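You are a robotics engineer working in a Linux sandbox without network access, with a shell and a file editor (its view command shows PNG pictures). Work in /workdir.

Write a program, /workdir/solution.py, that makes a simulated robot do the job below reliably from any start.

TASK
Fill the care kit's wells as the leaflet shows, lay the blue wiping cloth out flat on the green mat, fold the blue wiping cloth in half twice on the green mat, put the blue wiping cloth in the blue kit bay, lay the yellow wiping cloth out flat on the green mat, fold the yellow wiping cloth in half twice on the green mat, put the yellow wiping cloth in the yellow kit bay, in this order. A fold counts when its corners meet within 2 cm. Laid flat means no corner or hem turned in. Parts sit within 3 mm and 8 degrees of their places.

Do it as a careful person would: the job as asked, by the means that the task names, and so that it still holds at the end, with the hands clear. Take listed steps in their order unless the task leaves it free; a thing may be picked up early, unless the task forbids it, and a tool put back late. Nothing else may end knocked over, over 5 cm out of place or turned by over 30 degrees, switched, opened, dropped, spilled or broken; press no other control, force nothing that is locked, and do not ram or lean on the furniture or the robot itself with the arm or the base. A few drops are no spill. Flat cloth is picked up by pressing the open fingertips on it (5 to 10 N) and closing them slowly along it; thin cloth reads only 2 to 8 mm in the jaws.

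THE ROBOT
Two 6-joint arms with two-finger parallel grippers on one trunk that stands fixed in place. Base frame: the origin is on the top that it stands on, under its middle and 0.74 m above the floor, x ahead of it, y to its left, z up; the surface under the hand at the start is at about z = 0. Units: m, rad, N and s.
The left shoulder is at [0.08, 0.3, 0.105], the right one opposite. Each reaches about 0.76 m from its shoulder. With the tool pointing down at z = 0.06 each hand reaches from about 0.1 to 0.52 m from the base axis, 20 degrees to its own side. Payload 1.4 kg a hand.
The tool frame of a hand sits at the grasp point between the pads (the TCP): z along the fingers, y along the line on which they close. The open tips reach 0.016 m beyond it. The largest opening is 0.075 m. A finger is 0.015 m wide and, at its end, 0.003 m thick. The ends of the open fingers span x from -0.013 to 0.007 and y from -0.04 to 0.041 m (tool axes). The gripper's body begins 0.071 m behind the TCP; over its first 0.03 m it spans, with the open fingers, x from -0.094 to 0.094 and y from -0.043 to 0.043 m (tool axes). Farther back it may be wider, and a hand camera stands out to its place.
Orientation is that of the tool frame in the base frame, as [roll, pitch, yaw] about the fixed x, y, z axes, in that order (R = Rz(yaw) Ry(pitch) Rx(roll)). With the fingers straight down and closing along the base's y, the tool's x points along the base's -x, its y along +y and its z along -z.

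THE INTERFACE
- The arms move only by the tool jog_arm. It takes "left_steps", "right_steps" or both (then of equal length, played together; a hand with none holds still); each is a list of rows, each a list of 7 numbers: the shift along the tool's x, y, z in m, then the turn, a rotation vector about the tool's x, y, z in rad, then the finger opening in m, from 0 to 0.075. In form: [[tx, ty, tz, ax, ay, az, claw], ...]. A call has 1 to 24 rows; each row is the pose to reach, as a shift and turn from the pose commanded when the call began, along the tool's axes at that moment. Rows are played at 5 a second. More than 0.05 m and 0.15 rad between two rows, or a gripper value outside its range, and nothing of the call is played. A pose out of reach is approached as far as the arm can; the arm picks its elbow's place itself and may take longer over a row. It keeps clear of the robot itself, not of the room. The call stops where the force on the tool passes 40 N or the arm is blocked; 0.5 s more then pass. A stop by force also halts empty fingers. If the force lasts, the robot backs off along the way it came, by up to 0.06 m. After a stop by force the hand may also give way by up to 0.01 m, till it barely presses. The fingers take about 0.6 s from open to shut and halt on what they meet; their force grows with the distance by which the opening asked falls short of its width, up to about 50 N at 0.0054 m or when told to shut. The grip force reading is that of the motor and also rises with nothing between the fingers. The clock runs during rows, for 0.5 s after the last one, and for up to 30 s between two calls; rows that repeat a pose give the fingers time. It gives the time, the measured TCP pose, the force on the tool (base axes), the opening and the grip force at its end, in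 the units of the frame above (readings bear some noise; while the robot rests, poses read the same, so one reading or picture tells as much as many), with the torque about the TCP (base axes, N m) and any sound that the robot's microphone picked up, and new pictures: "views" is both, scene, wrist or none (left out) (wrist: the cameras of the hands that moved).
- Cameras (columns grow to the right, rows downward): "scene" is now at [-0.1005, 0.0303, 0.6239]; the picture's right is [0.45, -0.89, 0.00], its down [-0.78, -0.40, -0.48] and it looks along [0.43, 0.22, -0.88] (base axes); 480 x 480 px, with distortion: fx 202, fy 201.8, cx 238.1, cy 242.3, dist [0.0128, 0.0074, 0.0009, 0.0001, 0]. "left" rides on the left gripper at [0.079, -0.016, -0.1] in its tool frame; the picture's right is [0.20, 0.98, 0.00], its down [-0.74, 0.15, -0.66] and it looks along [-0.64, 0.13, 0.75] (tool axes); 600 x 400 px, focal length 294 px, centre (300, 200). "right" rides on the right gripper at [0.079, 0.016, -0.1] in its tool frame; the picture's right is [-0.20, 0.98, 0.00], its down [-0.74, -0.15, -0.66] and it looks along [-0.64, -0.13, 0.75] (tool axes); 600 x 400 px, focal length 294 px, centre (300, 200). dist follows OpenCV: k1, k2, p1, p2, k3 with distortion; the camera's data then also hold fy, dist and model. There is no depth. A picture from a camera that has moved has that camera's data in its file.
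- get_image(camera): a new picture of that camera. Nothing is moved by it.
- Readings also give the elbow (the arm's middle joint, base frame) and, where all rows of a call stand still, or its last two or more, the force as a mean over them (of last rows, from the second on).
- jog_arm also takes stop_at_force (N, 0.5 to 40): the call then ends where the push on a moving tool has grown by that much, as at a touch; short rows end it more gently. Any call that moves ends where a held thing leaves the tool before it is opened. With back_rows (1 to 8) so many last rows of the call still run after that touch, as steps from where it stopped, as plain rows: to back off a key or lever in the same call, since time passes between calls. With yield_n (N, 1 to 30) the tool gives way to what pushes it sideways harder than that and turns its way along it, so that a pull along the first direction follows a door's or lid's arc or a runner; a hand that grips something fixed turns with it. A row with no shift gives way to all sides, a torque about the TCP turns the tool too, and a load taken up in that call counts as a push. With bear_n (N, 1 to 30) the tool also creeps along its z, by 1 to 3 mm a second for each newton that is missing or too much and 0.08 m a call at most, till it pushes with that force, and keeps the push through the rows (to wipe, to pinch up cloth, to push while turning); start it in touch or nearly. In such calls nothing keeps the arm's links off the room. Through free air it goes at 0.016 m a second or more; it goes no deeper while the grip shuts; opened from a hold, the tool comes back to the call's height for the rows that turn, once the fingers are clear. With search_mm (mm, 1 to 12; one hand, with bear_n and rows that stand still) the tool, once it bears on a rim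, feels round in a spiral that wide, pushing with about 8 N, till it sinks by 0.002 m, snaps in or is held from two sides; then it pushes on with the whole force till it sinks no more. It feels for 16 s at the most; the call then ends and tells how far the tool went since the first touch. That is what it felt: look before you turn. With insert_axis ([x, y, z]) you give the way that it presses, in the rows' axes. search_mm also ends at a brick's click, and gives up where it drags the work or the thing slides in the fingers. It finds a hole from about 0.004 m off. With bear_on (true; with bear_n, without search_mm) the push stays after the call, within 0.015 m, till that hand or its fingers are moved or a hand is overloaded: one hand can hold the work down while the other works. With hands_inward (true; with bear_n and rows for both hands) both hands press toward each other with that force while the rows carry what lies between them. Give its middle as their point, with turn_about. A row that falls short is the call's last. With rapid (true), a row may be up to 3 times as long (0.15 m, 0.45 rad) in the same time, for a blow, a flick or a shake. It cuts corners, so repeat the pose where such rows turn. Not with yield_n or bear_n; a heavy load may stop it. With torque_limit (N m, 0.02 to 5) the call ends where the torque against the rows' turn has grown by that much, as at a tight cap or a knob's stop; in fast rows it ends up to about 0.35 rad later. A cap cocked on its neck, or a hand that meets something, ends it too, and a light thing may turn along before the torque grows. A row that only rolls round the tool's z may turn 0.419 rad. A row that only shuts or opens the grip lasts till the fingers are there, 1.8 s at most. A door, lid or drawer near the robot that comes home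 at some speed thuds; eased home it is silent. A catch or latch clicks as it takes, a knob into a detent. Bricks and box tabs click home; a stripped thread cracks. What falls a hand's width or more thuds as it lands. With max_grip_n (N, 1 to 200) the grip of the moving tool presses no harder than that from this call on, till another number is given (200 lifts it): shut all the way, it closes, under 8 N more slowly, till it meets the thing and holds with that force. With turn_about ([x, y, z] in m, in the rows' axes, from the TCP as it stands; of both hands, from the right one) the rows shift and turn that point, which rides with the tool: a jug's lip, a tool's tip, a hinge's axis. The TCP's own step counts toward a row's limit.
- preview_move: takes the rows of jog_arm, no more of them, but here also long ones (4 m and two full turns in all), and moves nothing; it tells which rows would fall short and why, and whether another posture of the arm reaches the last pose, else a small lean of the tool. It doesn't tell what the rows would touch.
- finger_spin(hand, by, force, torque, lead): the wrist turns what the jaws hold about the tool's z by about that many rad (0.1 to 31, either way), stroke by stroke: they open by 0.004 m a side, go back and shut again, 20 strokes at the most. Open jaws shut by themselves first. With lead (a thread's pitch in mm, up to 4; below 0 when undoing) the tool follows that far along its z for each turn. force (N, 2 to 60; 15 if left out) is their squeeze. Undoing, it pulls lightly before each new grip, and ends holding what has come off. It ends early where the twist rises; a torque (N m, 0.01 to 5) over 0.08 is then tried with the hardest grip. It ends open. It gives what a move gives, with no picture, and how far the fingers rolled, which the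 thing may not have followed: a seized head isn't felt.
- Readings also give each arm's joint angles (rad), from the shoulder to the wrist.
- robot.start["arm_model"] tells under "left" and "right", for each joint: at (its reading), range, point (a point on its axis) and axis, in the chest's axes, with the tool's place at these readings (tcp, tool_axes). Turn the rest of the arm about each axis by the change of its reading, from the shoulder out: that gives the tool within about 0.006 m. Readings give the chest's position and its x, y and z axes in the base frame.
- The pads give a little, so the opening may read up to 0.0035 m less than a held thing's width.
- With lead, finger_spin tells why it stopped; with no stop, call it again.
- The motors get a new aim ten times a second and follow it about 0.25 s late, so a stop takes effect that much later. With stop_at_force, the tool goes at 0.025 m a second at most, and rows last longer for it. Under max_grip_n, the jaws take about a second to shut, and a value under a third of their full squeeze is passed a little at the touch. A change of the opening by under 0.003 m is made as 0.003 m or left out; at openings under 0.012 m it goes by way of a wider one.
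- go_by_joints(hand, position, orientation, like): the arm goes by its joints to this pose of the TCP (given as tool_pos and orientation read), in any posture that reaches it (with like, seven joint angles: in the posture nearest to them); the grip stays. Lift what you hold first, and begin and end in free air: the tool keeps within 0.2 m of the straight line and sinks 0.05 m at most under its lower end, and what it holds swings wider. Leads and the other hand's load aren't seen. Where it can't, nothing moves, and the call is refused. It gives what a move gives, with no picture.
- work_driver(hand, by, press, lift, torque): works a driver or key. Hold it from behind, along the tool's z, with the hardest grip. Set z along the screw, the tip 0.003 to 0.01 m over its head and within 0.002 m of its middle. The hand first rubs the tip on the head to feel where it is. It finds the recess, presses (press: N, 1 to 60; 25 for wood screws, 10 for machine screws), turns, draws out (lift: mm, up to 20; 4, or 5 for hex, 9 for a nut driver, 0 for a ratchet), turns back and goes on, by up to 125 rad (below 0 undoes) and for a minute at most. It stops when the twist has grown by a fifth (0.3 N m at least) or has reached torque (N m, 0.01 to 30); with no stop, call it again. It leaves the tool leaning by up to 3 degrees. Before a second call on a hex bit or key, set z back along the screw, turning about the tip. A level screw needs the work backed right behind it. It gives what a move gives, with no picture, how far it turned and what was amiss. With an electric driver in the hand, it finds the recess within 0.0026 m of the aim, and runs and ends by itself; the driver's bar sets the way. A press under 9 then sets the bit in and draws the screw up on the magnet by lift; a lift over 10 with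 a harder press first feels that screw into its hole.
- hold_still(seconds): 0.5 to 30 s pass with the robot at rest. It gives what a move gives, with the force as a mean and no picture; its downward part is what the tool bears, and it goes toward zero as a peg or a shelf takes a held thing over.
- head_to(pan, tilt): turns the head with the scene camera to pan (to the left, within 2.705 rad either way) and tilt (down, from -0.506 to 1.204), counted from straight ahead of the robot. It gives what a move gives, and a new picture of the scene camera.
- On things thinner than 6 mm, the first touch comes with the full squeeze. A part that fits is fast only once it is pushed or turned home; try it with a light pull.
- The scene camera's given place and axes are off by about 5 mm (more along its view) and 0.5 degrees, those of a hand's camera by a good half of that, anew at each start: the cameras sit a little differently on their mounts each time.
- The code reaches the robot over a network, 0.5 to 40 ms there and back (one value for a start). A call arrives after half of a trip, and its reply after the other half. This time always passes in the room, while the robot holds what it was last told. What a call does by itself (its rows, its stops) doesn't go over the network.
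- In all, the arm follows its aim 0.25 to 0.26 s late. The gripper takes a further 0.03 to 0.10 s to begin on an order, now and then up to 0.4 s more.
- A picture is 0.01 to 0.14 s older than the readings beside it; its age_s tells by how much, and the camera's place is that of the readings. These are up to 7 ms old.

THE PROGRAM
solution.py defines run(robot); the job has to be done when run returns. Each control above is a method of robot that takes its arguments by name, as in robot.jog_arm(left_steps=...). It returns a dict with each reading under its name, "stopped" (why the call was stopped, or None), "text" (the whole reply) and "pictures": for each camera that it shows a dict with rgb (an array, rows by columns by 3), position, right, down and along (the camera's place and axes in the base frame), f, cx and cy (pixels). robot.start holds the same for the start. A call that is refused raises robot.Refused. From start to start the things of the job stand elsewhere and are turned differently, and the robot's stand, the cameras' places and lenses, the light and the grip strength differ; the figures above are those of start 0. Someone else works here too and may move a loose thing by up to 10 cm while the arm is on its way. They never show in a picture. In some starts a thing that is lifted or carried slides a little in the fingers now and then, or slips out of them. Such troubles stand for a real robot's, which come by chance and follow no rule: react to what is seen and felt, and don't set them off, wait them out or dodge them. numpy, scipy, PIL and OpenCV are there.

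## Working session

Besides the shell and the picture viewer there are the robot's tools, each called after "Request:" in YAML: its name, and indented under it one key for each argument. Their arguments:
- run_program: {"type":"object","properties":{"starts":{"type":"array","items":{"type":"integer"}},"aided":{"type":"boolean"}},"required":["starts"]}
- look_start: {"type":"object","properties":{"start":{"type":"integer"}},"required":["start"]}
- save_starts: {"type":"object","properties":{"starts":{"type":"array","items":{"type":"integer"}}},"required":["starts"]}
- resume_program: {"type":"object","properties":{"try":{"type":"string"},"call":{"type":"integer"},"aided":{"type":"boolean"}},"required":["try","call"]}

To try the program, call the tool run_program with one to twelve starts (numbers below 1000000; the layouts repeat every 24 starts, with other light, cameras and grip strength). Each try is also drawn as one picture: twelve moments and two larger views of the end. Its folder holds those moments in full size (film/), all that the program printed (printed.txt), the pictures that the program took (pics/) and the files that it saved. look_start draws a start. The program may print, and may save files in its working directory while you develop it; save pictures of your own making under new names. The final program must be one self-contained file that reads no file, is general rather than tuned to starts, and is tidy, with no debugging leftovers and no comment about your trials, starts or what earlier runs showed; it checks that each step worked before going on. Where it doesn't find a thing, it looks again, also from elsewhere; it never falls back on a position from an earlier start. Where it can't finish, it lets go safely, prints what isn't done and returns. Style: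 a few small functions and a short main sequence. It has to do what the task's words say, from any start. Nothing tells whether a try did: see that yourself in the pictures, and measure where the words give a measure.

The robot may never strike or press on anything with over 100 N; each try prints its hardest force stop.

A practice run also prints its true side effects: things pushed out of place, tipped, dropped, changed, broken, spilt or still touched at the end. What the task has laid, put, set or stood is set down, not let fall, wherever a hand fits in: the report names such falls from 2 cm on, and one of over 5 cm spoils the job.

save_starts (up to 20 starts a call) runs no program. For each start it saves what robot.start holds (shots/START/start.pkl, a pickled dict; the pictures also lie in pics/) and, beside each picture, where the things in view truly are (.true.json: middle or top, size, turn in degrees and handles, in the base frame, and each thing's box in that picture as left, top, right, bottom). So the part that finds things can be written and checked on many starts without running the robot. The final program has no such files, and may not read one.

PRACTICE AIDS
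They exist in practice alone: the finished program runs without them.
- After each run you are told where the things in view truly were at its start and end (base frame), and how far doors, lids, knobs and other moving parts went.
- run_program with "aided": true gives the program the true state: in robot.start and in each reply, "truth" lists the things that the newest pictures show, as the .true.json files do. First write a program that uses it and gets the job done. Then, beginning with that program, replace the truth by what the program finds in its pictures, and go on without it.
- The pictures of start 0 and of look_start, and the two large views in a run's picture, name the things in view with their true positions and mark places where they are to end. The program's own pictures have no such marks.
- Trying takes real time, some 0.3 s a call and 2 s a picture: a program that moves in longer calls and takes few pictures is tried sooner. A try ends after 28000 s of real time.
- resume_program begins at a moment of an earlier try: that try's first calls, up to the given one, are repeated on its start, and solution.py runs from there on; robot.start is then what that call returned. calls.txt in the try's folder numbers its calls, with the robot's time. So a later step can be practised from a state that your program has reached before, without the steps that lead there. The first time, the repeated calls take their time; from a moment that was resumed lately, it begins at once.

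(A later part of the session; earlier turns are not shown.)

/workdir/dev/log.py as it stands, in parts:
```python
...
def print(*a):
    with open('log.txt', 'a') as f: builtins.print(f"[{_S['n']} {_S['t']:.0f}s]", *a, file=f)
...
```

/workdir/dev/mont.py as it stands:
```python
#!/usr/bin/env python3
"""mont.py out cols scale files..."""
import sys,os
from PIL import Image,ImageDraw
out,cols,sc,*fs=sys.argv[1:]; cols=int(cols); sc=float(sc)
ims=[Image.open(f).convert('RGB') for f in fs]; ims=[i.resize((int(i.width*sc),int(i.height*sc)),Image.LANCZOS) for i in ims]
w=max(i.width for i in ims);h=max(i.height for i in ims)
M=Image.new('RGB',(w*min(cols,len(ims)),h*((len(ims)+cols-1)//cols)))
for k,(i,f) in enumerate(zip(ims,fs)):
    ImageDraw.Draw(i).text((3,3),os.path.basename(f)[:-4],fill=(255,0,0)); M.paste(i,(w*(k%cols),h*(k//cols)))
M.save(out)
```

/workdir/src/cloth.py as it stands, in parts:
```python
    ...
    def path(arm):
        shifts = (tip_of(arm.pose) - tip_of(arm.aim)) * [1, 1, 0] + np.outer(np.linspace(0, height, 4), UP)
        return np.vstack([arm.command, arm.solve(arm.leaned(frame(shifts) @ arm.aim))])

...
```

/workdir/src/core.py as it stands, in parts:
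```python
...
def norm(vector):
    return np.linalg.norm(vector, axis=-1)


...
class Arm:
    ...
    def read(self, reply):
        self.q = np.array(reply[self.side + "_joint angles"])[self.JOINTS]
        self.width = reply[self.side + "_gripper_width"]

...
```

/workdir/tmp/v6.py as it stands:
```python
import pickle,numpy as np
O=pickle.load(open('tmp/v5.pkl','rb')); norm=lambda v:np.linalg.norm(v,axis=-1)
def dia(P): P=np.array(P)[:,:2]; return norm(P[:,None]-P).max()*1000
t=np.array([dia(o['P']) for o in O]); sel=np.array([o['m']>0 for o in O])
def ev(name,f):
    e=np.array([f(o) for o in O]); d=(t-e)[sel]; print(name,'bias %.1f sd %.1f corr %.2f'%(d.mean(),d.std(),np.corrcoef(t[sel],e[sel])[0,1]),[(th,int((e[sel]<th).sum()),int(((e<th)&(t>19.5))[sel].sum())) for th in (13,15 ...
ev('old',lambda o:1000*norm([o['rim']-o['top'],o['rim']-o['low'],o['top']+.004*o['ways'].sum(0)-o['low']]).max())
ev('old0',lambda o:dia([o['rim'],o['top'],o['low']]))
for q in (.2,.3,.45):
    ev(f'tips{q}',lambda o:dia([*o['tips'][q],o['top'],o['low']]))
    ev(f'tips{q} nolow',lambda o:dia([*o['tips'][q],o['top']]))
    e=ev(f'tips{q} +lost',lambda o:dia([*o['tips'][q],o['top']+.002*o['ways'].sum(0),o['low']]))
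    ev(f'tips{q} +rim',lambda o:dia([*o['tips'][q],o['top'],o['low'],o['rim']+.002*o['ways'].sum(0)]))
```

```bash
cd /workdir; cat >> tmp/v6.py <<'E'
print()
for o in O:
    if o['last']:
        g=lambda p:','.join(f'{x:3.0f}' for x in 1000*o['ways']@(p-o['rim']))
        old=1000*norm([o['rim']-o['top'],o['rim']-o['low'],o['top']+.004*o['ways'].sum(0)-o['low']]).max(); new=dia([*o['tips'][.3],o['top']+.002*o['ways'].sum(0),o['low']])
        P=o['P'][np.argsort(o['P'][:,2])]
        print(o['run'][1:3],o['run'][9:],f"{o['n']:5d}",o['m'],'OK ' if o['ok'] else 'REJ',f"old {old:2.0f} new {new:2.0f} true {dia(o['P']):2.0f}",'/'.join(o['bay'] or ['  ','  ']).rjust(5),'| tips',g(o['tips'][.3][0]),g(o['tips'][.3][1]),'top',g(o['top']),'low',g(o['low']),'| true',*map(g,P))
E
python3 tmp/v6.py | tail -56
```

```text
70 37   739 2 OK  old 15 new 24 true 19 28/29 | tips  -0, 16  16, -0 top   0, 13 low  13,  7 | true  16,  2  14,  1  10,  3   1, 14
70 37  1018 1 OK  old  9 new  7 true 11  7/13 | tips   1,  2   5, -0 top  -0,  4 low   6,  6 | true  12,  4   2, -0   5,  3   3,  5
70 38   799 1 REJ old 27 new 27 true 23   /   | tips  -1, 15   5,  2 top  -0, 27 low   4, 17 | true  -1, 13   5,  3   7,  9   3, 25
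70 38  1174 1 OK  old 10 new 17 true 17 11/13 | tips  -1,  9  13, -1 top  -0,  6 low   9,  3 | true   1,  7  16,  0   9,  1   6,  7
70 39   885 1 OK  old  8 new 11 true 22 22/23 | tips  -2,  6   6, -3 top  -0,  6 low   6,  4 | true  11,  1   7, -3   1, 18   0,  4
70 39  1176 1 OK  old 14 new 14 true 16 15/18 | tips  -1,  3   0,  1 top   8,  9 low   9, 10 | true  16,  5   1,  2   8, 10   4,  5
70 46   626 2 OK  old 10 new 17 true 15 11/13 | tips   1, 12  15,  1 top   4,  9 low   5,  5 | true  13,  1   6,  8   2, 10   5,  9
70 46   938 3 REJ old 19 new 16 true 21   /   | tips   1,  2   5, -0 top   6, 10 low  13, 13 | true   1, -0  16, 14  12, 14   8, 10
70 46  1158 1 OK  old  9 new  8 true 12 17/17 | tips   0,  1   3, -1 top   0,  0 low   7,  4 | true   3,  2  13,  5  11,  1   2,  1
70 47   741 2 OK  old 11 new 13 true 10 13/14 | tips  -1,  2   2, -1 top   5,  9 low   6,  6 | true  12,  3   3,  2   2,  1   5, 10
70 47  1048 3 REJ old 23 new 21 true 16   /   | tips   2,  3   3,  2 top   0,  7 low   4, 23 | true   7, 17   2,  2   9,  7   3,  9
70 48   452 1 OK  old 10 new 12 true  9 10/16 | tips  -1, 10   7,  0 top  -0,  8 low   7,  7 | true  10,  6   5,  1   2,  4   1,  9
70 48   722 2 REJ old 11 new 10 true 10   /   | tips  -2,  7   6,  1 top  -0,  4 low   7,  8 | true   5,  7   2,  3   9,  3  -1,  6
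70 48  1332 1 OK  old 14 new 15 true 13 13/19 | tips  -1, 12   9,  0 top  -0, 10 low   8, 11 | true  12,  7   8,  0   8,  8   0, 10
70 49   456 2 OK  old 15 new 19 true 18 16/23 | tips  -0, 16   7, -1 top   0, 15 low   3, 15 | true   5, -0   7, 11   4, 13   1, 17
70 49   693 2 REJ old 11 new 18 true 19   /   | tips  -1, 15  10,  1 top  -0, 11 low   8,  7 | true   8,  0  11, 11  16,  1   1, 13
70 49   913 1 OK  old  7 new  6 true  6  6/11 | tips  -1,  3   2,  0 top  -0,  4 low   3,  1 | true   2,  2   6,  1   0,  1   2,  4
70 50   511 1 OK  old 15 new 17 true 14 16/27 | tips   2,  4   7,  1 top   0, 15 low   6,  8 | true   6,  9   6,  2   3,  4   2, 15
70 50   952 1 OK  old  9 new 10 true 10 25/31 | tips   0,  4   4,  1 top  -0,  9 low   5,  5 | true   2,  3   4,  2   2,  4   6, 12
70 51   487 2 OK  old 15 new 18 true 16 12/21 | tips  -1, 16   9,  1 top   6,  6 low   6, 14 | true   5, 13   1, 15   7,  1   8, 14
70 51   745 2 REJ old 10 new 13 true 11   /   | tips   2,  6  11,  0 top   0,  7 low   9,  5 | true   3,  4   9, -0  10,  1   3,  8
70 51  1019 3 OK  old 15 new 18 true 14 27/30 | tips   1, 13  12, -1 top  12,  9 low   7,  6 | true   6,  3   9, -0   3, 12  13, 10
70 52   643 2 OK  old 11 new 11 true 11 20/21 | tips  -1,  4   3,  2 top  -1, 11 low   1,  6 | true   5,  2   1,  4   1, 13   3, 10
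70 52   981 1 OK  old  6 new  6 true  9 11/12 | tips  -2,  6   2,  2 top  -0,  3 low   4,  5 | true   2,  1   8,  1   4,  2  -0,  3
70 53   954 3 REJ old 24 new 23 true 16   /   | tips  -2,  7   3, -0 top   8, 10 low   7, 22 | true   8, 15   2, 10   7, 10   2,  1
70 53  1342 1 OK  old 11 new 17 true 15 18/18 | tips  -3, 10  10, -0 top  -0,  9 low   5,  9 | true   4,  7   6,  2  10, -0  -2,  9
70 54   463 1 OK  old 15 new 25 true 16 14/15 | tips  -1, 13  20, -0 top   0, 14 low   8, 13 | true  11,  2   2, 10   6,  9  -0, 13
70 54   777 3 REJ old 20 new 19 true 31   /   | tips   0, 10   6,  7 top   9,  8 low  19,  8 | true  30,  8  -0,  9  20,  8  11, 12
70 54   991 1 OK  old  7 new 21 true 15 21/26 | tips   1, 19  10, -0 top   0,  0 low   6,  3 | true   7,  2   8,  3  10,  0   6, 15
71 56   626 2 OK  old 14 new 11 true  9  6/15 | tips   0, 10   4,  1 top   9,  5 low   7, 12 | true   6,  3   5,  2   4, 11   9,  7
71 56   960 3 REJ old 24 new 20 true 22   /   | tips   1, 14  16,  2 top  10, 10 low  14, 20 | true  11,  4  23, 13   1, 13  11, 12
71 56  1247 3 OK  old 15 new 15 true 18 14/14 | tips   2,  1   3, -0 top   4,  6 low   3, 15 | true   4, 14  -1, 18   3,  1   6,  6
71 57   532 1 OK  old 10 new  9 true  7   3/6 | tips  -1,  7   4,  0 top  -0,  4 low   4,  9 | true   5,  7   6,  7  -0,  5   3,  1
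71 57   795 1 OK  old 10 new  9 true  8  4/15 | tips  -0,  4   2,  0 top  -0,  3 low   3,  9 | true   8,  6   5,  1   1,  3   3,  0
71 58   643 2 OK  old 13 new 25 true 21 25/25 | tips  -0, 22  12, -0 top   8,  9 low  10,  8 | true   1, 20  11,  2  10,  1   8,  9
71 58   967 2 OK  old 15 new 15 true 12  5/13 | tips  -2,  4   1,  1 top  10,  8 low   2,  3 | true   3,  4  -1,  2   0,  7  10,  8
71 59   536 1 OK  old 13 new 11 true 13 13/13 | tips   1,  5   3,  0 top   0,  0 low   7, 10 | true   4, 14  12,  4   2,  2   4,  6
71 59   917 2 OK  old 11 new 11 true 14 13/20 | tips  -1,  6   2,  3 top   0, 11 low   5,  9 | true   6, 10   5, 10   1,  4   7, 16
71 60   412 3 REJ old 24 new 22 true 20   /   | tips   6,  6   9,  3 top   6,  9 low   2, 24 | true   2, 22   6,  4   2, 23   8, 10
71 60   751 3 OK  old 15 new 16 true 13 10/10 | tips  -2, 14   5, -0 top   5,  5 low  -3, 15 | true   0, 12   4, -0   1, 11   6,  5
71 60  1060 2 REJ old 14 new 14 true 11   /   | tips   1,  2   3,  0 top   0,  6 low  -0, 14 | true   2, 11  -1,  1   4,  0   3,  5
71 61   546 3 REJ old 21 new 22 true 19   /   | tips  -0,  9  20,  1 top  14,  4 low  21,  5 | true  19,  9  -0,  7  18,  1  15,  5
71 61  1098 3 REJ old 18 new 22 true 19   /   | tips  -1, 19  11, -1 top   6, 10 low  -1, 18 | true   7, -0   3, 17  -1, 17   6,  6
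71 62   604 1 OK  old 13 new 11 true 14 13/13 | tips   1, 12   6,  4 top   1,  9 low   9, 10 | true  10,  9  13,  2   2, 10   6,  5
71 62   954 3 REJ old 18 new 17 true 21   /   | tips  -1,  6   3,  1 top  10, 14 low   6, 17 | true   2, 16   1, 24   2,  2  11, 13
71 62  1210 2 OK  old 12 new 15 true 13 12/17 | tips   1,  2   5, -1 top  -0, 12 low   6,  7 | true   8,  7   3,  1  10, 11   2, 13
71 63   798 3 REJ old 17 new 23 true 19   /   | tips   1, 12  20,  0 top   0,  7 low   8, 15 | true  15, 13   2, 10  11,  6  19, 17
71 63  1269 1 REJ old 20 new 26 true 27   /   | tips  -3, 13  21, -1 top  13,  5 low  19,  3 | true  -1,  7  20, -0  25, -2  16, 11
71 64   491 3 REJ old 21 new 19 true 16   /   | tips   0, 15   9,  2 top   1, 14 low   5, 20 | true   7,  2   6, 17   3, 16   2, 15
71 64   901 2 OK  old 14 new 17 true 13 19/20 | tips  -0,  0   2, -2 top  -1, 13 low   6, 12 | true  11,  2   1, -1   2, 12   3, 12
71 64  1226 1 OK  old 11 new 13 true 13 11/14 | tips  -1,  8   5,  1 top  10,  3 low   9,  7 | true  15,  4   2,  4   5,  2  10,  6
71 65   493 1 OK  old 13 new 19 true 15 22/24 | tips  -1, 17   8,  0 top  -0,  9 low   9,  8 | true   6,  6  13,  4   4,  3   2, 14
71 65  1262 2 OK  old 14 new 14 true 16 12/23 | tips  -1,  4   3, -0 top  -0,  4 low   3, 14 | true   2, 16   0, -0   4, 13   6, 11
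71 66   393 1 OK  old 12 new 16 true 13 12/12 | tips  -2, 11   9, -1 top  -1, 10 low   8,  8 | true   7,  9   5,  1   5, 14  -1, 10
71 66   665 3 REJ old 25 new 19 true 16   /   | tips   2, 21  12,  6 top   2, 13 low  18, 20 | true   9,  6  17, 19  18, 19   4, 21
71 66   887 1 OK  old  6 new  7 true 12  5/16 | tips  -3,  4   0, -1 top   0,  0 low   2,  6 | true   4,  5   2, 11  -3,  4  -1, -0
```

```bash
cd /workdir; cat > tmp/v7.py <<'E'
import re,glob,sys,os,cv2,numpy as np
ims=[]
T=lambda l: np.array(eval(re.search(r'(\[\[.*?\]\])',l.split('] ',1)[1]).group(1)),float)
for f in sorted(glob.glob(f'runs/071_start*/log.txt')):
    L=open(f).read().split('\n'); d=os.path.dirname(f)
    for i,l in enumerate(L):
        if 'SIGHT' in l: n=int(l[1:].split()[0])
        if '] BAY' in l:
            im=cv2.getRectSubPix(cv2.imread(f'{d}/top_{n:04d}.png'),(200,200),(240,220)); med=np.median(im[80:120,80:120],(0,1)); im=((im-med)*1.8+med).clip(0,255).astype(np.uint8); im=cv2.resize(im,None,fx=1.5,fy=1.5,interpolation=cv2.INTER_CUBIC)
            j=next(k for k in range(i,len(L)) if 'RESULT bay' in L[k])
            cv2.putText(im,f"{d[14:]}@{n} {L[j].split('bay')[1]}",(3,16),0,.55,(0,0,255),2); ims.append(im)
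            for x in L[i:j]:
                if 'ONE' in x: print(d[14:],n,x.split('inner')[1],L[j].split('bay')[1])
c=6
while len(ims)%c: ims.append(ims[0]*0)
cv2.imwrite('tmp/a.png',np.vstack([np.hstack(ims[i:i+c]) for i in range(0,len(ims),c)]))
E
python3 tmp/v7.py
```

```text
56 633  off [5, 7] z out/in [[2.3, 4.2], [3.1, 3.8]] w 0.0041  6 15
56 1254  off [6, 7] z out/in [[2.7, 4.7], [4.2, 4.9]] w 0.0047  14 14
57 539  off [4, 6] z out/in [[2.0, 4.0], [2.8, 3.4]] w 0.0042  3 6
57 802  off [6, 5] z out/in [[1.9, 4.2], [2.9, 3.6]] w 0.0046  4 15
58 650  off [4, 3] z out/in [[2.6, 4.6], [3.9, 4.4]] w 0.0034  25 25
58 974  off [5, 9] z out/in [[2.4, 4.4], [3.9, 4.4]] w 0.0031  5 13
59 543  off [5, 6] z out/in [[2.1, 4.2], [3.5, 4.2]] w 0.0046  13 13
59 924  off [4, 6] z out/in [[2.6, 4.7], [3.8, 4.6]] w 0.0048  13 20
60 758  off [8, 8] z out/in [[1.2, 3.5], [2.4, 3.2]] w 0.0053  10 10
62 611  off [3, 5] z out/in [[1.3, 3.3], [2.5, 3.2]] w 0.0051  13 13
62 1217  off [2, 3] z out/in [[2.0, 4.2], [4.6, 5.5]] w 0.0065  12 17
64 908  off [3, 2] z out/in [[1.5, 3.5], [5.5, 6.2]] w 0.0046  19 20
64 1233  off [4, 4] z out/in [[1.7, 3.8], [2.5, 3.2]] w 0.0046  11 14
65 500  off [-1, -4] z out/in [[2.8, 4.4], [3.9, 3.9]] w 0.0  22 24
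65 500  off [1, 0] z out/in [[1.1, 3.0], [3.2, 3.6]] w 0.0029  22 24
65 1269  off [3, 1] z out/in [[1.7, 3.7], [3.0, 3.5]] w 0.0036  12 23
66 400  off [3, 7] z out/in [[1.5, 3.5], [2.5, 3.3]] w 0.0049  12 12
66 894  off [4, 4] z out/in [[3.0, 5.2], [4.2, 4.7]] w 0.0035  5 16
```

View /workdir/tmp/a.png

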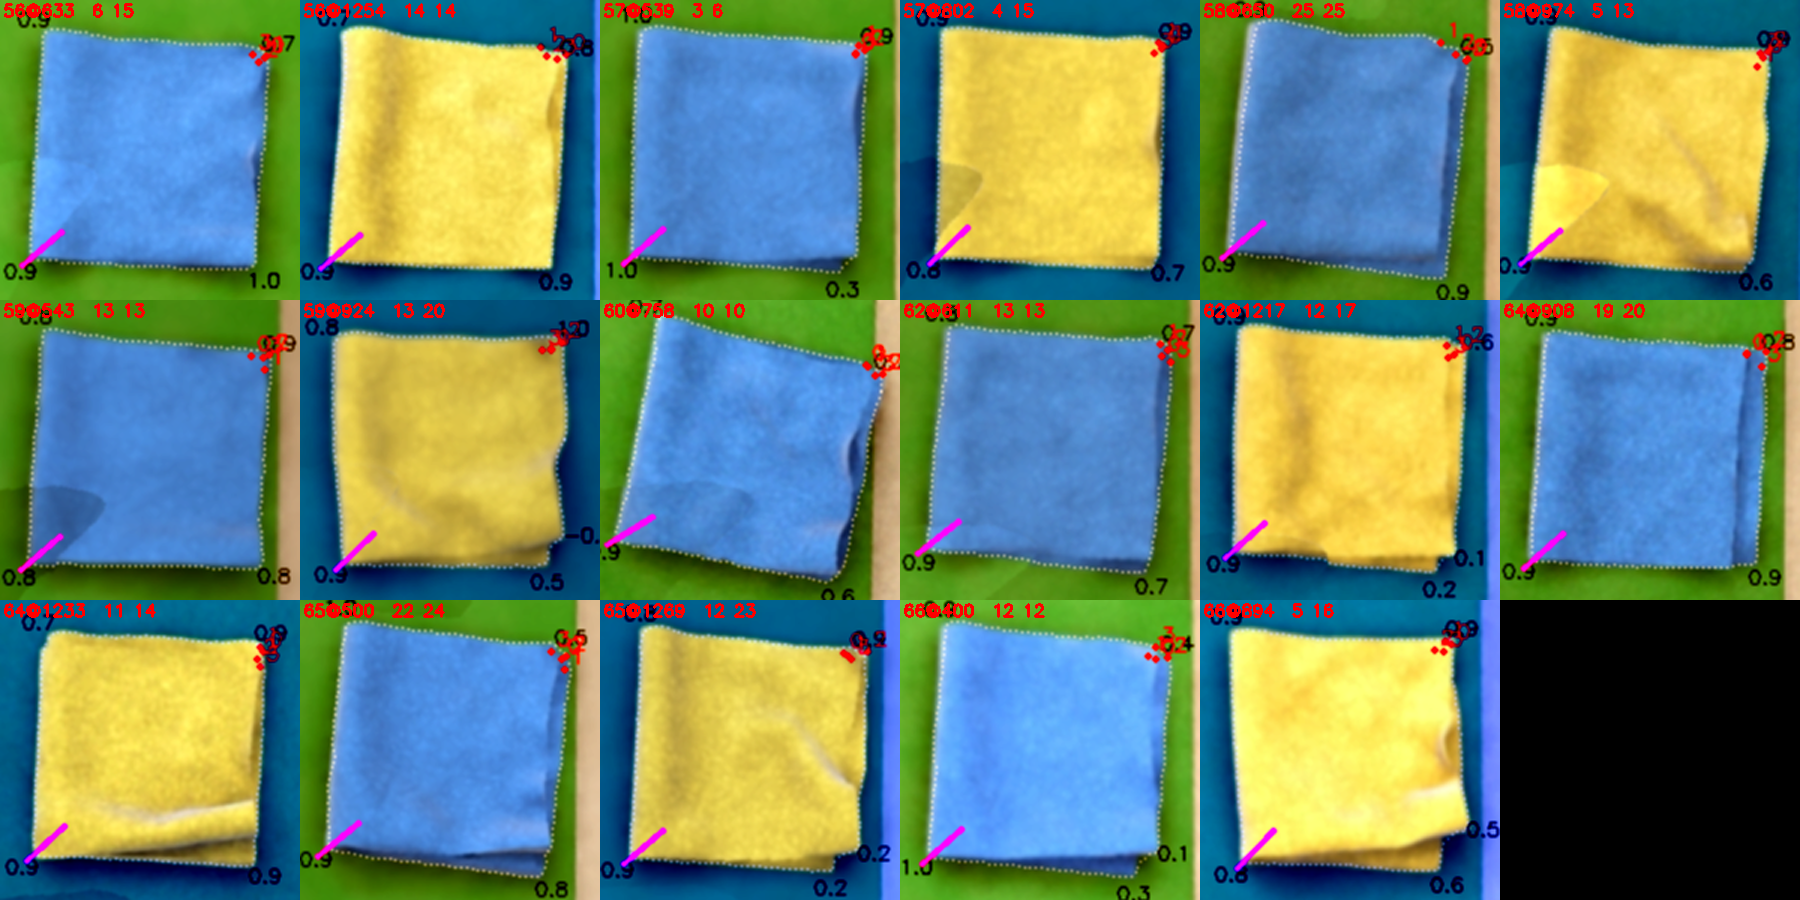

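```bash
cd /workdir; python3 dev/mont.py tmp/a.png 4 0.85 runs/071_start65/top_{0623,0710,0824,0911,1080,1133}.png runs/071_start60/top_0894.png runs/071_start57/top_0334.png runs/071_start66/top_0770.png runs/071_start62/top_0414.png runs/071_start63/top_1056.png runs/071_start58/top_0453.png; for x in 65:623 65:1080 66:770 60:894; do grep -A1 "^\[${x#*:} .*SIGHT" runs/071_start${x%:*}/log.txt | cut -c1-160; done
```

```text
[623 949s] SIGHT v 108 area 0.96 stray 6.3 [[166, 112], [459, 72], [485, 363], [200, 394]] [295, 292, 287, 284]
[623 949s]   truth [[456, 72, 3], [179, 120, 18], [203, 395, 16], [482, 360, 3]] sides [282, 276, 281, 289] open 0.96 top 0.018 
[1080 1736s] SIGHT v 158 area 0.96 stray 6.9 [[185, 103], [465, 76], [496, 372], [199, 383]] [281, 297, 297, 281]
[1080 1736s]   truth [[179, 110, 3], [460, 77, 3], [492, 366, 9], [208, 372, 19]] sides [283, 291, 284, 264] open 0.96 top 0.019 
[770 1168s] SIGHT v 116 area 0.97 stray 8.6 [[192, 92], [485, 92], [485, 384], [200, 384]] [293, 292, 286, 292]
[770 1168s]   truth [[480, 386, 3], [198, 367, 13], [190, 109, 19], [476, 92, 14]] sides [283, 258, 287, 294] open 0.96 top 0.019 
[894 1402s] SIGHT v 149 area 0.95 stray 10.9 [[188, 112], [487, 92], [491, 381], [206, 391]] [299, 288, 285, 280]
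[894 1402s]   truth [[479, 89, 6], [185, 117, 3], [223, 395, 17], [488, 381, 3]] sides [295, 280, 266, 292] open 0.97 top 0.017 
```

View /workdir/tmp/a.png

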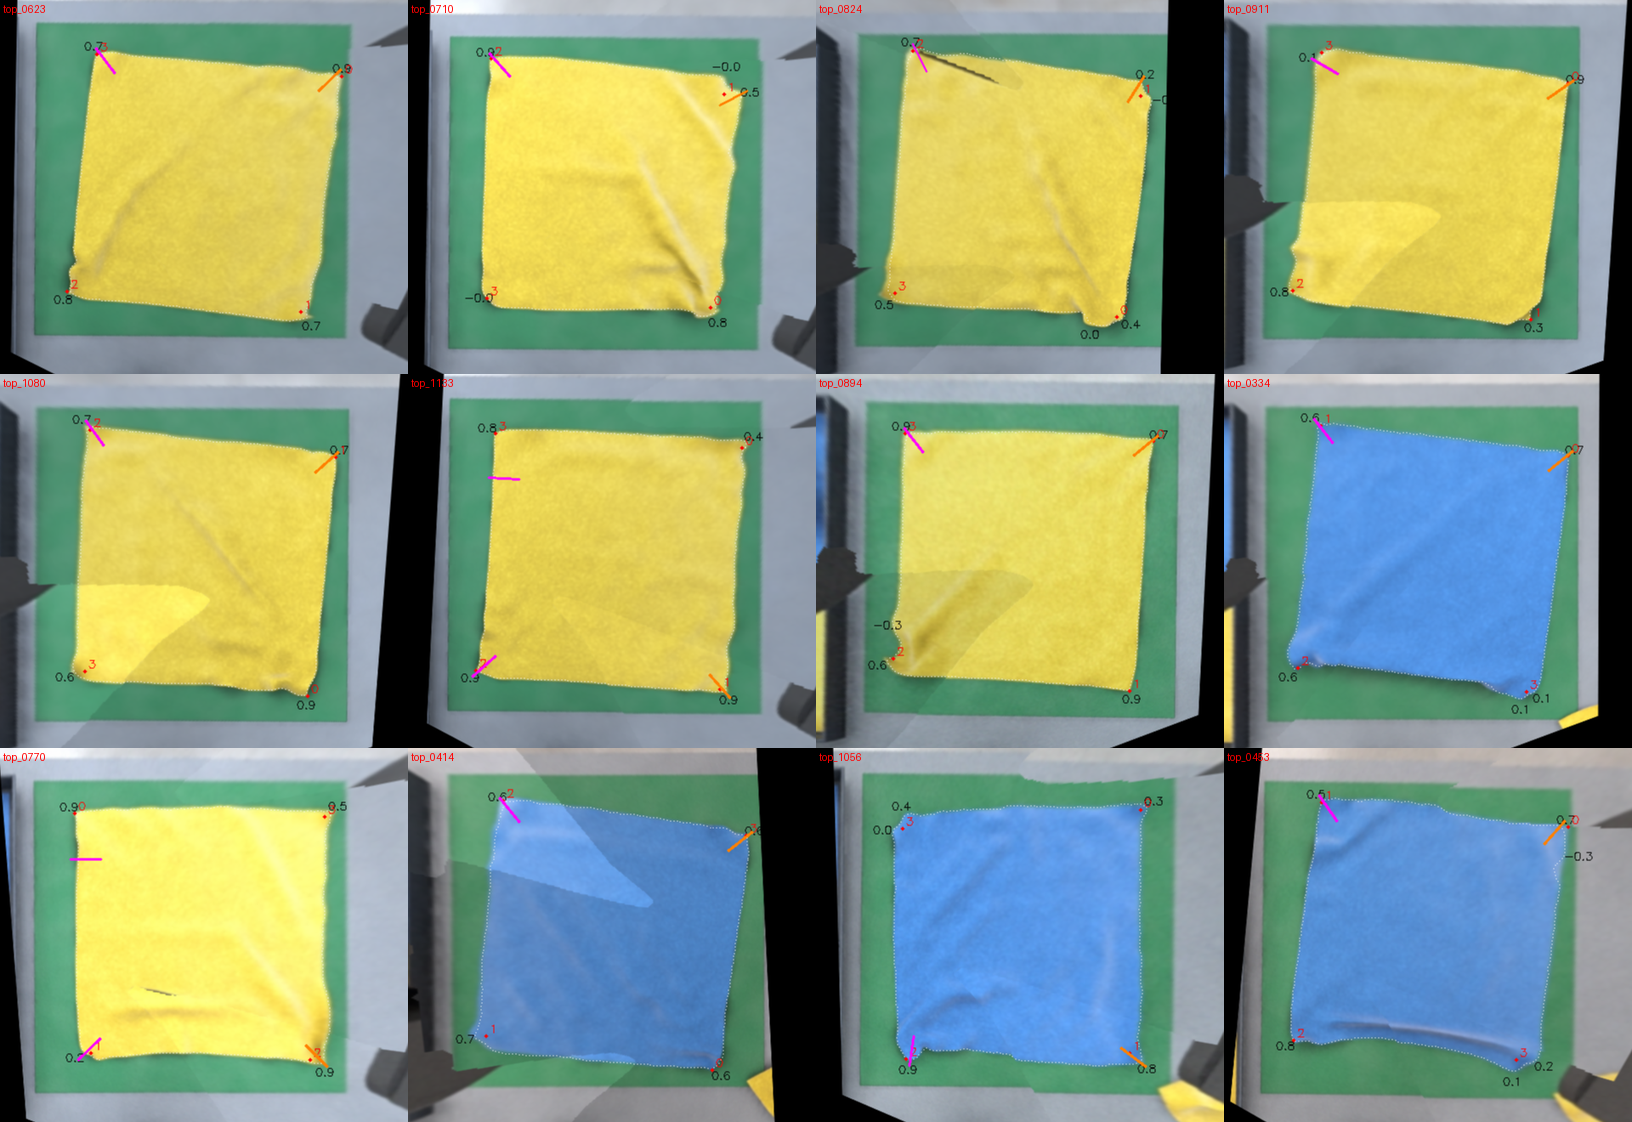

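```bash
cd /workdir; for s in 60 63 66 61; do echo == $s; grep -B5 -A2 -E "cut a move|was blocked|farther than|Laying.*left the tool" runs/071_start$s/log.txt | grep -v -E "  nip|truth" | cut -c1-330; done | head -90
```

```text
== 60
[461 731s]   release at [[346, 360, 11]] aim [[350, 358, 14]] [0.0]
[470 747s]   widths [0.0021, 0.0017]
[474 755s] REPLY jog_arm None ['right hand out of reach, approached as far as the arm can: row 1 (row 1: joint 4 at its end (1 is at the shoulder); short by 0.018 m and 0.052 rad)']
[476 756s] Laying the cloth out again: the robot cut a move short.
[476 756s]   release at [[414, 63, 324]] aim [[414, 63, 324]] [0.0017]
[478 758s] REPLY jog_arm None ['right hand out of reach, approached as far as the arm can: row 2 (row 2: joint 4 at its end (1 is at the shoulder); short by 0.006 m and 0.017 rad)']
--
[544 877s] REPLY jog_arm stopped in row 6 (right hand): the held thing left the tool; the commanded pose is now the measured one []
[547 882s]   release at [[196, 94, 7]] aim [[198, 99, 14]] [0.0]
[550 886s] REPLY jog_arm None ['right hand out of reach, approached as far as the arm can: row 5 (row 5: the arm would meet the other arm; short by 0.013 m and 0.0 rad)']
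[551 886s]   widths [0.0015, 0.0401]
[551 886s] Laying the cloth out again: the robot cut a move short.
[551 886s]   release at [[427, 194, 7]] aim [[429, 193, 14]] [0.0015]
[555 895s]   release at [[198, 97, 92]] aim [[198, 97, 93]] [0.0401]
--
[1075 1657s] PINCH [('left', [371, 234], 'yaw', 32, 'tilt', 1, 0.0), ('right', [473, 90], 'yaw', 38, 'tilt', 25, 0.13)]
[1082 1674s]   widths [0.0027, 0.0021]
[1086 1686s] REPLY jog_arm None ['the right forearm leant on something, up to 10 N']
[1086 1686s]   release at [[228, 255, 10], [196, 112, 16]] aim [[210, 266, 10], [192, 107, 10]] [0.0027, 0.0019]
[1090 1691s] REPLY jog_arm stopped in row 7 (right hand): the arm was blocked; the commanded pose is now the measured one ['the left forearm leant on something, up to 16 N']
[1090 1691s] Laying the cloth out again: stopped in row 7 (right hand): the arm was blocked; the commanded pose is now the measured one.
[1090 1691s]   release at [[212, 218, 120]] aim [[212, 218, 120]] [0.0]
[1094 1695s]   release at [[301, -3, 104]] aim [[301, -3, 104]] [0.0399]
== 63
[967 1490s] PINCH [('left', [437, 202], 'yaw', -114, 'tilt', 1, 0.0), ('right', [183, 115], 'yaw', -16, 'tilt', 1, 0.0)]
[974 1507s]   release at [[183, 120, 14]] aim [[185, 121, 14]] [0.0]
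[977 1511s] REPLY jog_arm None ['right hand out of reach, approached as far as the arm can: row 4 (row 4: the arm would meet the other arm; short by 0.013 m and 0.017 rad)']
[978 1511s]   widths [0.0017, 0.04]
[978 1511s] Laying the cloth out again: the robot cut a move short.
[978 1511s]   release at [[422, 213, 6]] aim [[424, 211, 14]] [0.0017]
[982 1516s]   release at [[183, 120, 90]] aim [[182, 120, 90]] [0.04]
== 66
[684 1002s]   release at [[481, 220, 11]] aim [[484, 221, 14]] [0.0]
[693 1013s]   release at [[481, 223, 9]] aim [[484, 224, 14]] [0.0003]
[702 1035s]   widths [0.0017, 0.0023]
[703 1037s] Laying the cloth out again: the robot refused a move: row 6 steps farther than a row can; nothing moved.
[703 1037s]   release at [[349, 121, 131]] aim [[348, 120, 134]] [0.0023]
[710 1052s]   release at [[359, 374, 13]] aim [[355, 379, 11]] [0.0014]
== 61
[703 1080s]   release at [[192, 122, 26]] aim [[192, 123, 30]] [0.0]
[713 1097s]   widths [0.0025, 0.0019]
[715 1104s] REPLY jog_arm stopped in row 15 (right hand): the held thing left the tool; the commanded pose is now the measured one []
[715 1104s] Laying the cloth out again: stopped in row 15 (right hand): the held thing left the tool; the commanded pose is now the measured one.
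[715 1104s]   release at [[474, 370, 15]] aim [[474, 370, 15]] [0.0025]
[719 1108s]   release at [[461, 102, 12]] aim [[461, 102, 12]] [0.0]
```

```bash
cd /workdir; grep -H "REPLY" runs/07[01]_start*/log.txt | grep -v "left the tool" | cut -c1-260 | head -40; sed -n '/^\[1075 /,/^\[1110 /p' runs/071_start60/log.txt | cut -c1-200; grep -n -E "^(108[0-9]|1090)\b" runs/071_start60/calls.txt | cut -c1-200
```

```text
runs/070_start38/log.txt:[447 672s] REPLY jog_arm None ['right hand out of reach, approached as far as the arm can: row 5 (row 5: the arm would meet the other arm; short by 0.017 m and 0.035 rad)']
runs/070_start48/log.txt:[513 746s] REPLY jog_arm stopped in row 5 (right hand): the force on the tool passed its limit at 40 N (the readings are from after the stop); the commanded pose is now the measured one []
runs/070_start50/log.txt:[550 827s] REPLY jog_arm None ['right hand out of reach, approached as far as the arm can: row 5 (row 5: the arm would meet the other arm; short by 0.007 m and 0.052 rad)', 'the left forearm leant on something, up to 4 N']
runs/071_start60/log.txt:[474 755s] REPLY jog_arm None ['right hand out of reach, approached as far as the arm can: row 1 (row 1: joint 4 at its end (1 is at the shoulder); short by 0.018 m and 0.052 rad)']
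runs/071_start60/log.txt:[478 758s] REPLY jog_arm None ['right hand out of reach, approached as far as the arm can: row 2 (row 2: joint 4 at its end (1 is at the shoulder); short by 0.006 m and 0.017 rad)']
runs/071_start60/log.txt:[480 760s] REPLY jog_arm None ['right hand out of reach, approached as far as the arm can: row 1 (row 1: joint 4 at its end (1 is at the shoulder); short by 0.032 m and 0.0 rad)']
runs/071_start60/log.txt:[482 764s] REPLY jog_arm None ['left hand out of reach, approached as far as the arm can: row 15 (row 15: the arm would meet the other arm; short by 0.007 m and 0.035 rad)']
runs/071_start60/log.txt:[550 886s] REPLY jog_arm None ['right hand out of reach, approached as far as the arm can: row 5 (row 5: the arm would meet the other arm; short by 0.013 m and 0.0 rad)']
runs/071_start60/log.txt:[1086 1686s] REPLY jog_arm None ['the right forearm leant on something, up to 10 N']
runs/071_start60/log.txt:[1090 1691s] REPLY jog_arm stopped in row 7 (right hand): the arm was blocked; the commanded pose is now the measured one ['the left forearm leant on something, up to 16 N']
runs/071_start63/log.txt:[977 1511s] REPLY jog_arm None ['right hand out of reach, approached as far as the arm can: row 4 (row 4: the arm would meet the other arm; short by 0.013 m and 0.017 rad)']
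[1075 1657s] SIGHT v 175 area 0.25 stray 4.5 [[331, 97], [480, 78], [497, 231], [361, 243]] [150, 154, 136, 149]
[1075 1657s]   truth [[478, 78, 5], [477, 88, 3], [475, 83, 15], [473, 78, 14]] sides [10, 13, 5, 10] open 0.26 top 0.033 
[1075 1657s] PINCH [('left', [371, 234], 'yaw', 32, 'tilt', 1, 0.0), ('right', [473, 90], 'yaw', 38, 'tilt', 25, 0.13)]
[1082 1674s]   nip [('left', 0.0027), ('right', 0.0021)]
[1082 1674s]   widths [0.0027, 0.0021]
[1086 1686s] REPLY jog_arm None ['the right forearm leant on something, up to 10 N']
[1086 1686s]   release at [[228, 255, 10], [196, 112, 16]] aim [[210, 266, 10], [192, 107, 10]] [0.0027, 0.0019]
[1090 1691s] REPLY jog_arm stopped in row 7 (right hand): the arm was blocked; the commanded pose is now the measured one ['the left forearm leant on something, up to 16 N']
[1090 1691s] Laying the cloth out again: stopped in row 7 (right hand): the arm was blocked; the commanded pose is now the measured one.
[1090 1691s]   release at [[212, 218, 120]] aim [[212, 218, 120]] [0.0]
[1094 1695s]   release at [[301, -3, 104]] aim [[301, -3, 104]] [0.0399]
[1102 1705s] SIGHT v 178 area 0.3 stray 25.3 [[204, 282], [204, 126], [401, 242], [313, 358]] [157, 228, 145, 133]
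[1102 1705s]   truth [[394, 236, 4], [390, 247, 9], [201, 97, 13], [212, 112, 17]] sides [12, 241, 19, 221] open 0.31 top 0.039 
[1102 1705s]   LAYONE
[1103 1706s] PINCH [('left', [203, 283], 'yaw', 53, 'tilt', 2, 0.0)]
[1109 1715s]   nip [('left', 0.0013)]
[1109 1715s]   widths [0.0013]
[1111 1722s]   release at [[363, 373, 13]] aim [[362, 376, 11]] [0.0013]
[1118 1730s] SIGHT v 180 area 0.23 stray 32.3
[1118 1730s]   truth [[400, 187, 13], [453, 224, 3], [329, 204, 4], [382, 205, 14]] sides [65, 125, 54, 25] open 0.23 top 0.045 
[1118 1730s] PINCH [('left', [353, 376], 'yaw', 9, 'tilt', 1, 0.0), ('right', [338, 220], 'yaw', 23, 'tilt', 34, 0.79)]
[1125 1747s]   nip [('left', 0.0), ('right', 0.0021)]
[1125 1747s]   release at [[350, 370, 11]] aim [[354, 370, 14]] [0.0]
[1134 1759s]   nip [('left', 0.0)]
[1134 1759s]   release at [[345, 367, 10]] aim [[348, 368, 14]] [0.0]
[1143 1777s]   nip [('left', 0.0019)]
[1143 1777s]   widths [0.0019, 0.0021]
[1147 1789s]   release at [[215, 284, 10], [188, 120, 14]] aim [[212, 287, 10], [193, 114, 10]] [0.0017, 0.0021]
[1154 1798s] SIGHT v 183 area 0.35 stray 61.2
[1154 1798s]   truth [[426, 304, 14], [388, 219, 3], [174, 102, 8], [375, 250, 12]] sides [94, 243, 249, 74] open 0.36 top 0.03 
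[1154 1798s] PINCH [('left', [343, 353], 'yaw', -16, 'tilt', 1, 0.0), ('right', [173, 139], 'yaw', -262, 'tilt', 1, 0.0)]
[1161 1816s]   nip [('left', 0.0019), ('right', 0.0019)]
[1161 1816s]   widths [0.0019, 0.0019]
[1168 1830s]   release at [[225, 391, 11], [190, 108, 14]] aim [[224, 387, 10], [192, 106, 10]] [0.0019, 0.0019]
[1187 1848s] SIGHT v 192 area 0.7 stray 28.2 [[204, 397], [169, 66], [443, 196], [317, 455]] [333, 303, 287, 126]
[1187 1848s]   truth [[320, 452, 3], [321, 291, 5], [194, 78, 26], [437, 201, 14]] sides [160, 249, 273, 277] open 0.71 top 0.026 
[1187 1848s]   NOROOM
[1187 1848s] PINCH [('left', [430, 203], 'yaw', -105, 'tilt', 1, 0.0), ('right', [202, 88], 'yaw', 0, 'tilt', 1, 0.0)]
[1195 1868s]   nip [('left', 0.0021), ('right', 0.0021)]
[1195 1868s]   widths [0.0021, 0.0021]
[1200 1882s]   release at [[224, 376, 13], [195, 144, 13]] aim [[222, 373, 10], [195, 139, 10]] [0.0021, 0.0019]
[1207 1891s] SIGHT v 195 area 0.91 stray 27.2 [[172, 143], [453, 96], [486, 388], [192, 398]] [285, 294, 293, 256]
[1207 1891s]   truth [[479, 386, 3], [440, 94, 3], [179, 110, 11], [196, 389, 7]] sides [295, 261, 279, 283] open 0.92 top 0.028 
[1207 1891s] PINCH [('left', [469, 380], 'yaw', -232, 'tilt', 1, 0.02), ('right', [435, 107], 'yaw', 32, 'tilt', 22, 0.1)]
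[1214 1908s]   nip [('left', 0.0019), ('right', 0.0017)]
[1214 1908s]   widths [0.0019, 0.0017]
[1218 1920s]   release at [[224, 378, 10], [194, 139, 12]] aim [[222, 375, 10], [195, 137, 10]] [0.0019, 0.0017]
[1225 1929s] SIGHT v 198 area 0.93 stray 18.1 [[202, 112], [469, 82], [492, 375], [200, 397]] [268, 295, 293, 285]
[1225 1929s]   truth [[205, 397, 6], [190, 135, 11], [465, 81, 3], [484, 367, 14]] sides [262, 280, 287, 280] open 0.93 top 0.017 
[1225 1929s] PINCH [('left', [480, 365], 'yaw', -233, 'tilt', 2, 0.0), ('right', [460, 93], 'yaw', 37, 'tilt', 22, 0.1)]
[1232 1947s]   nip [('left', 0.0027), ('right', 0.0017)]
[1232 1947s]   widths [0.0027, 0.0017]
[1236 1958s]   release at [[223, 375, 10], [193, 140, 11]] aim [[222, 374, 10], [195, 138, 10]] [0.0027, 0.0017]
[1239 1962s] Traceback run:1736 > run:1672 > stow_cloth:1650 > _limit:1862 SystemError('time cap')
[1239 1962s] END real 5439 cpu 72 pics 200
1080:1080 1664.8 s jog_arm
1081:1081 1672.2 s jog_arm
1082:1082 1673.8 s jog_arm
1083:1083 1675.2 s jog_arm
1084:1084 1678.9 s jog_arm
1085:1085 1681.1 s jog_arm
1086:1086 1685.6 s jog_arm
1087:1087 1686.8 s jog_arm
1088:1088 1687.7 s jog_arm
1089:1089 1689.0 s jog_arm
1090:1090 1691.0 s jog_arm
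```

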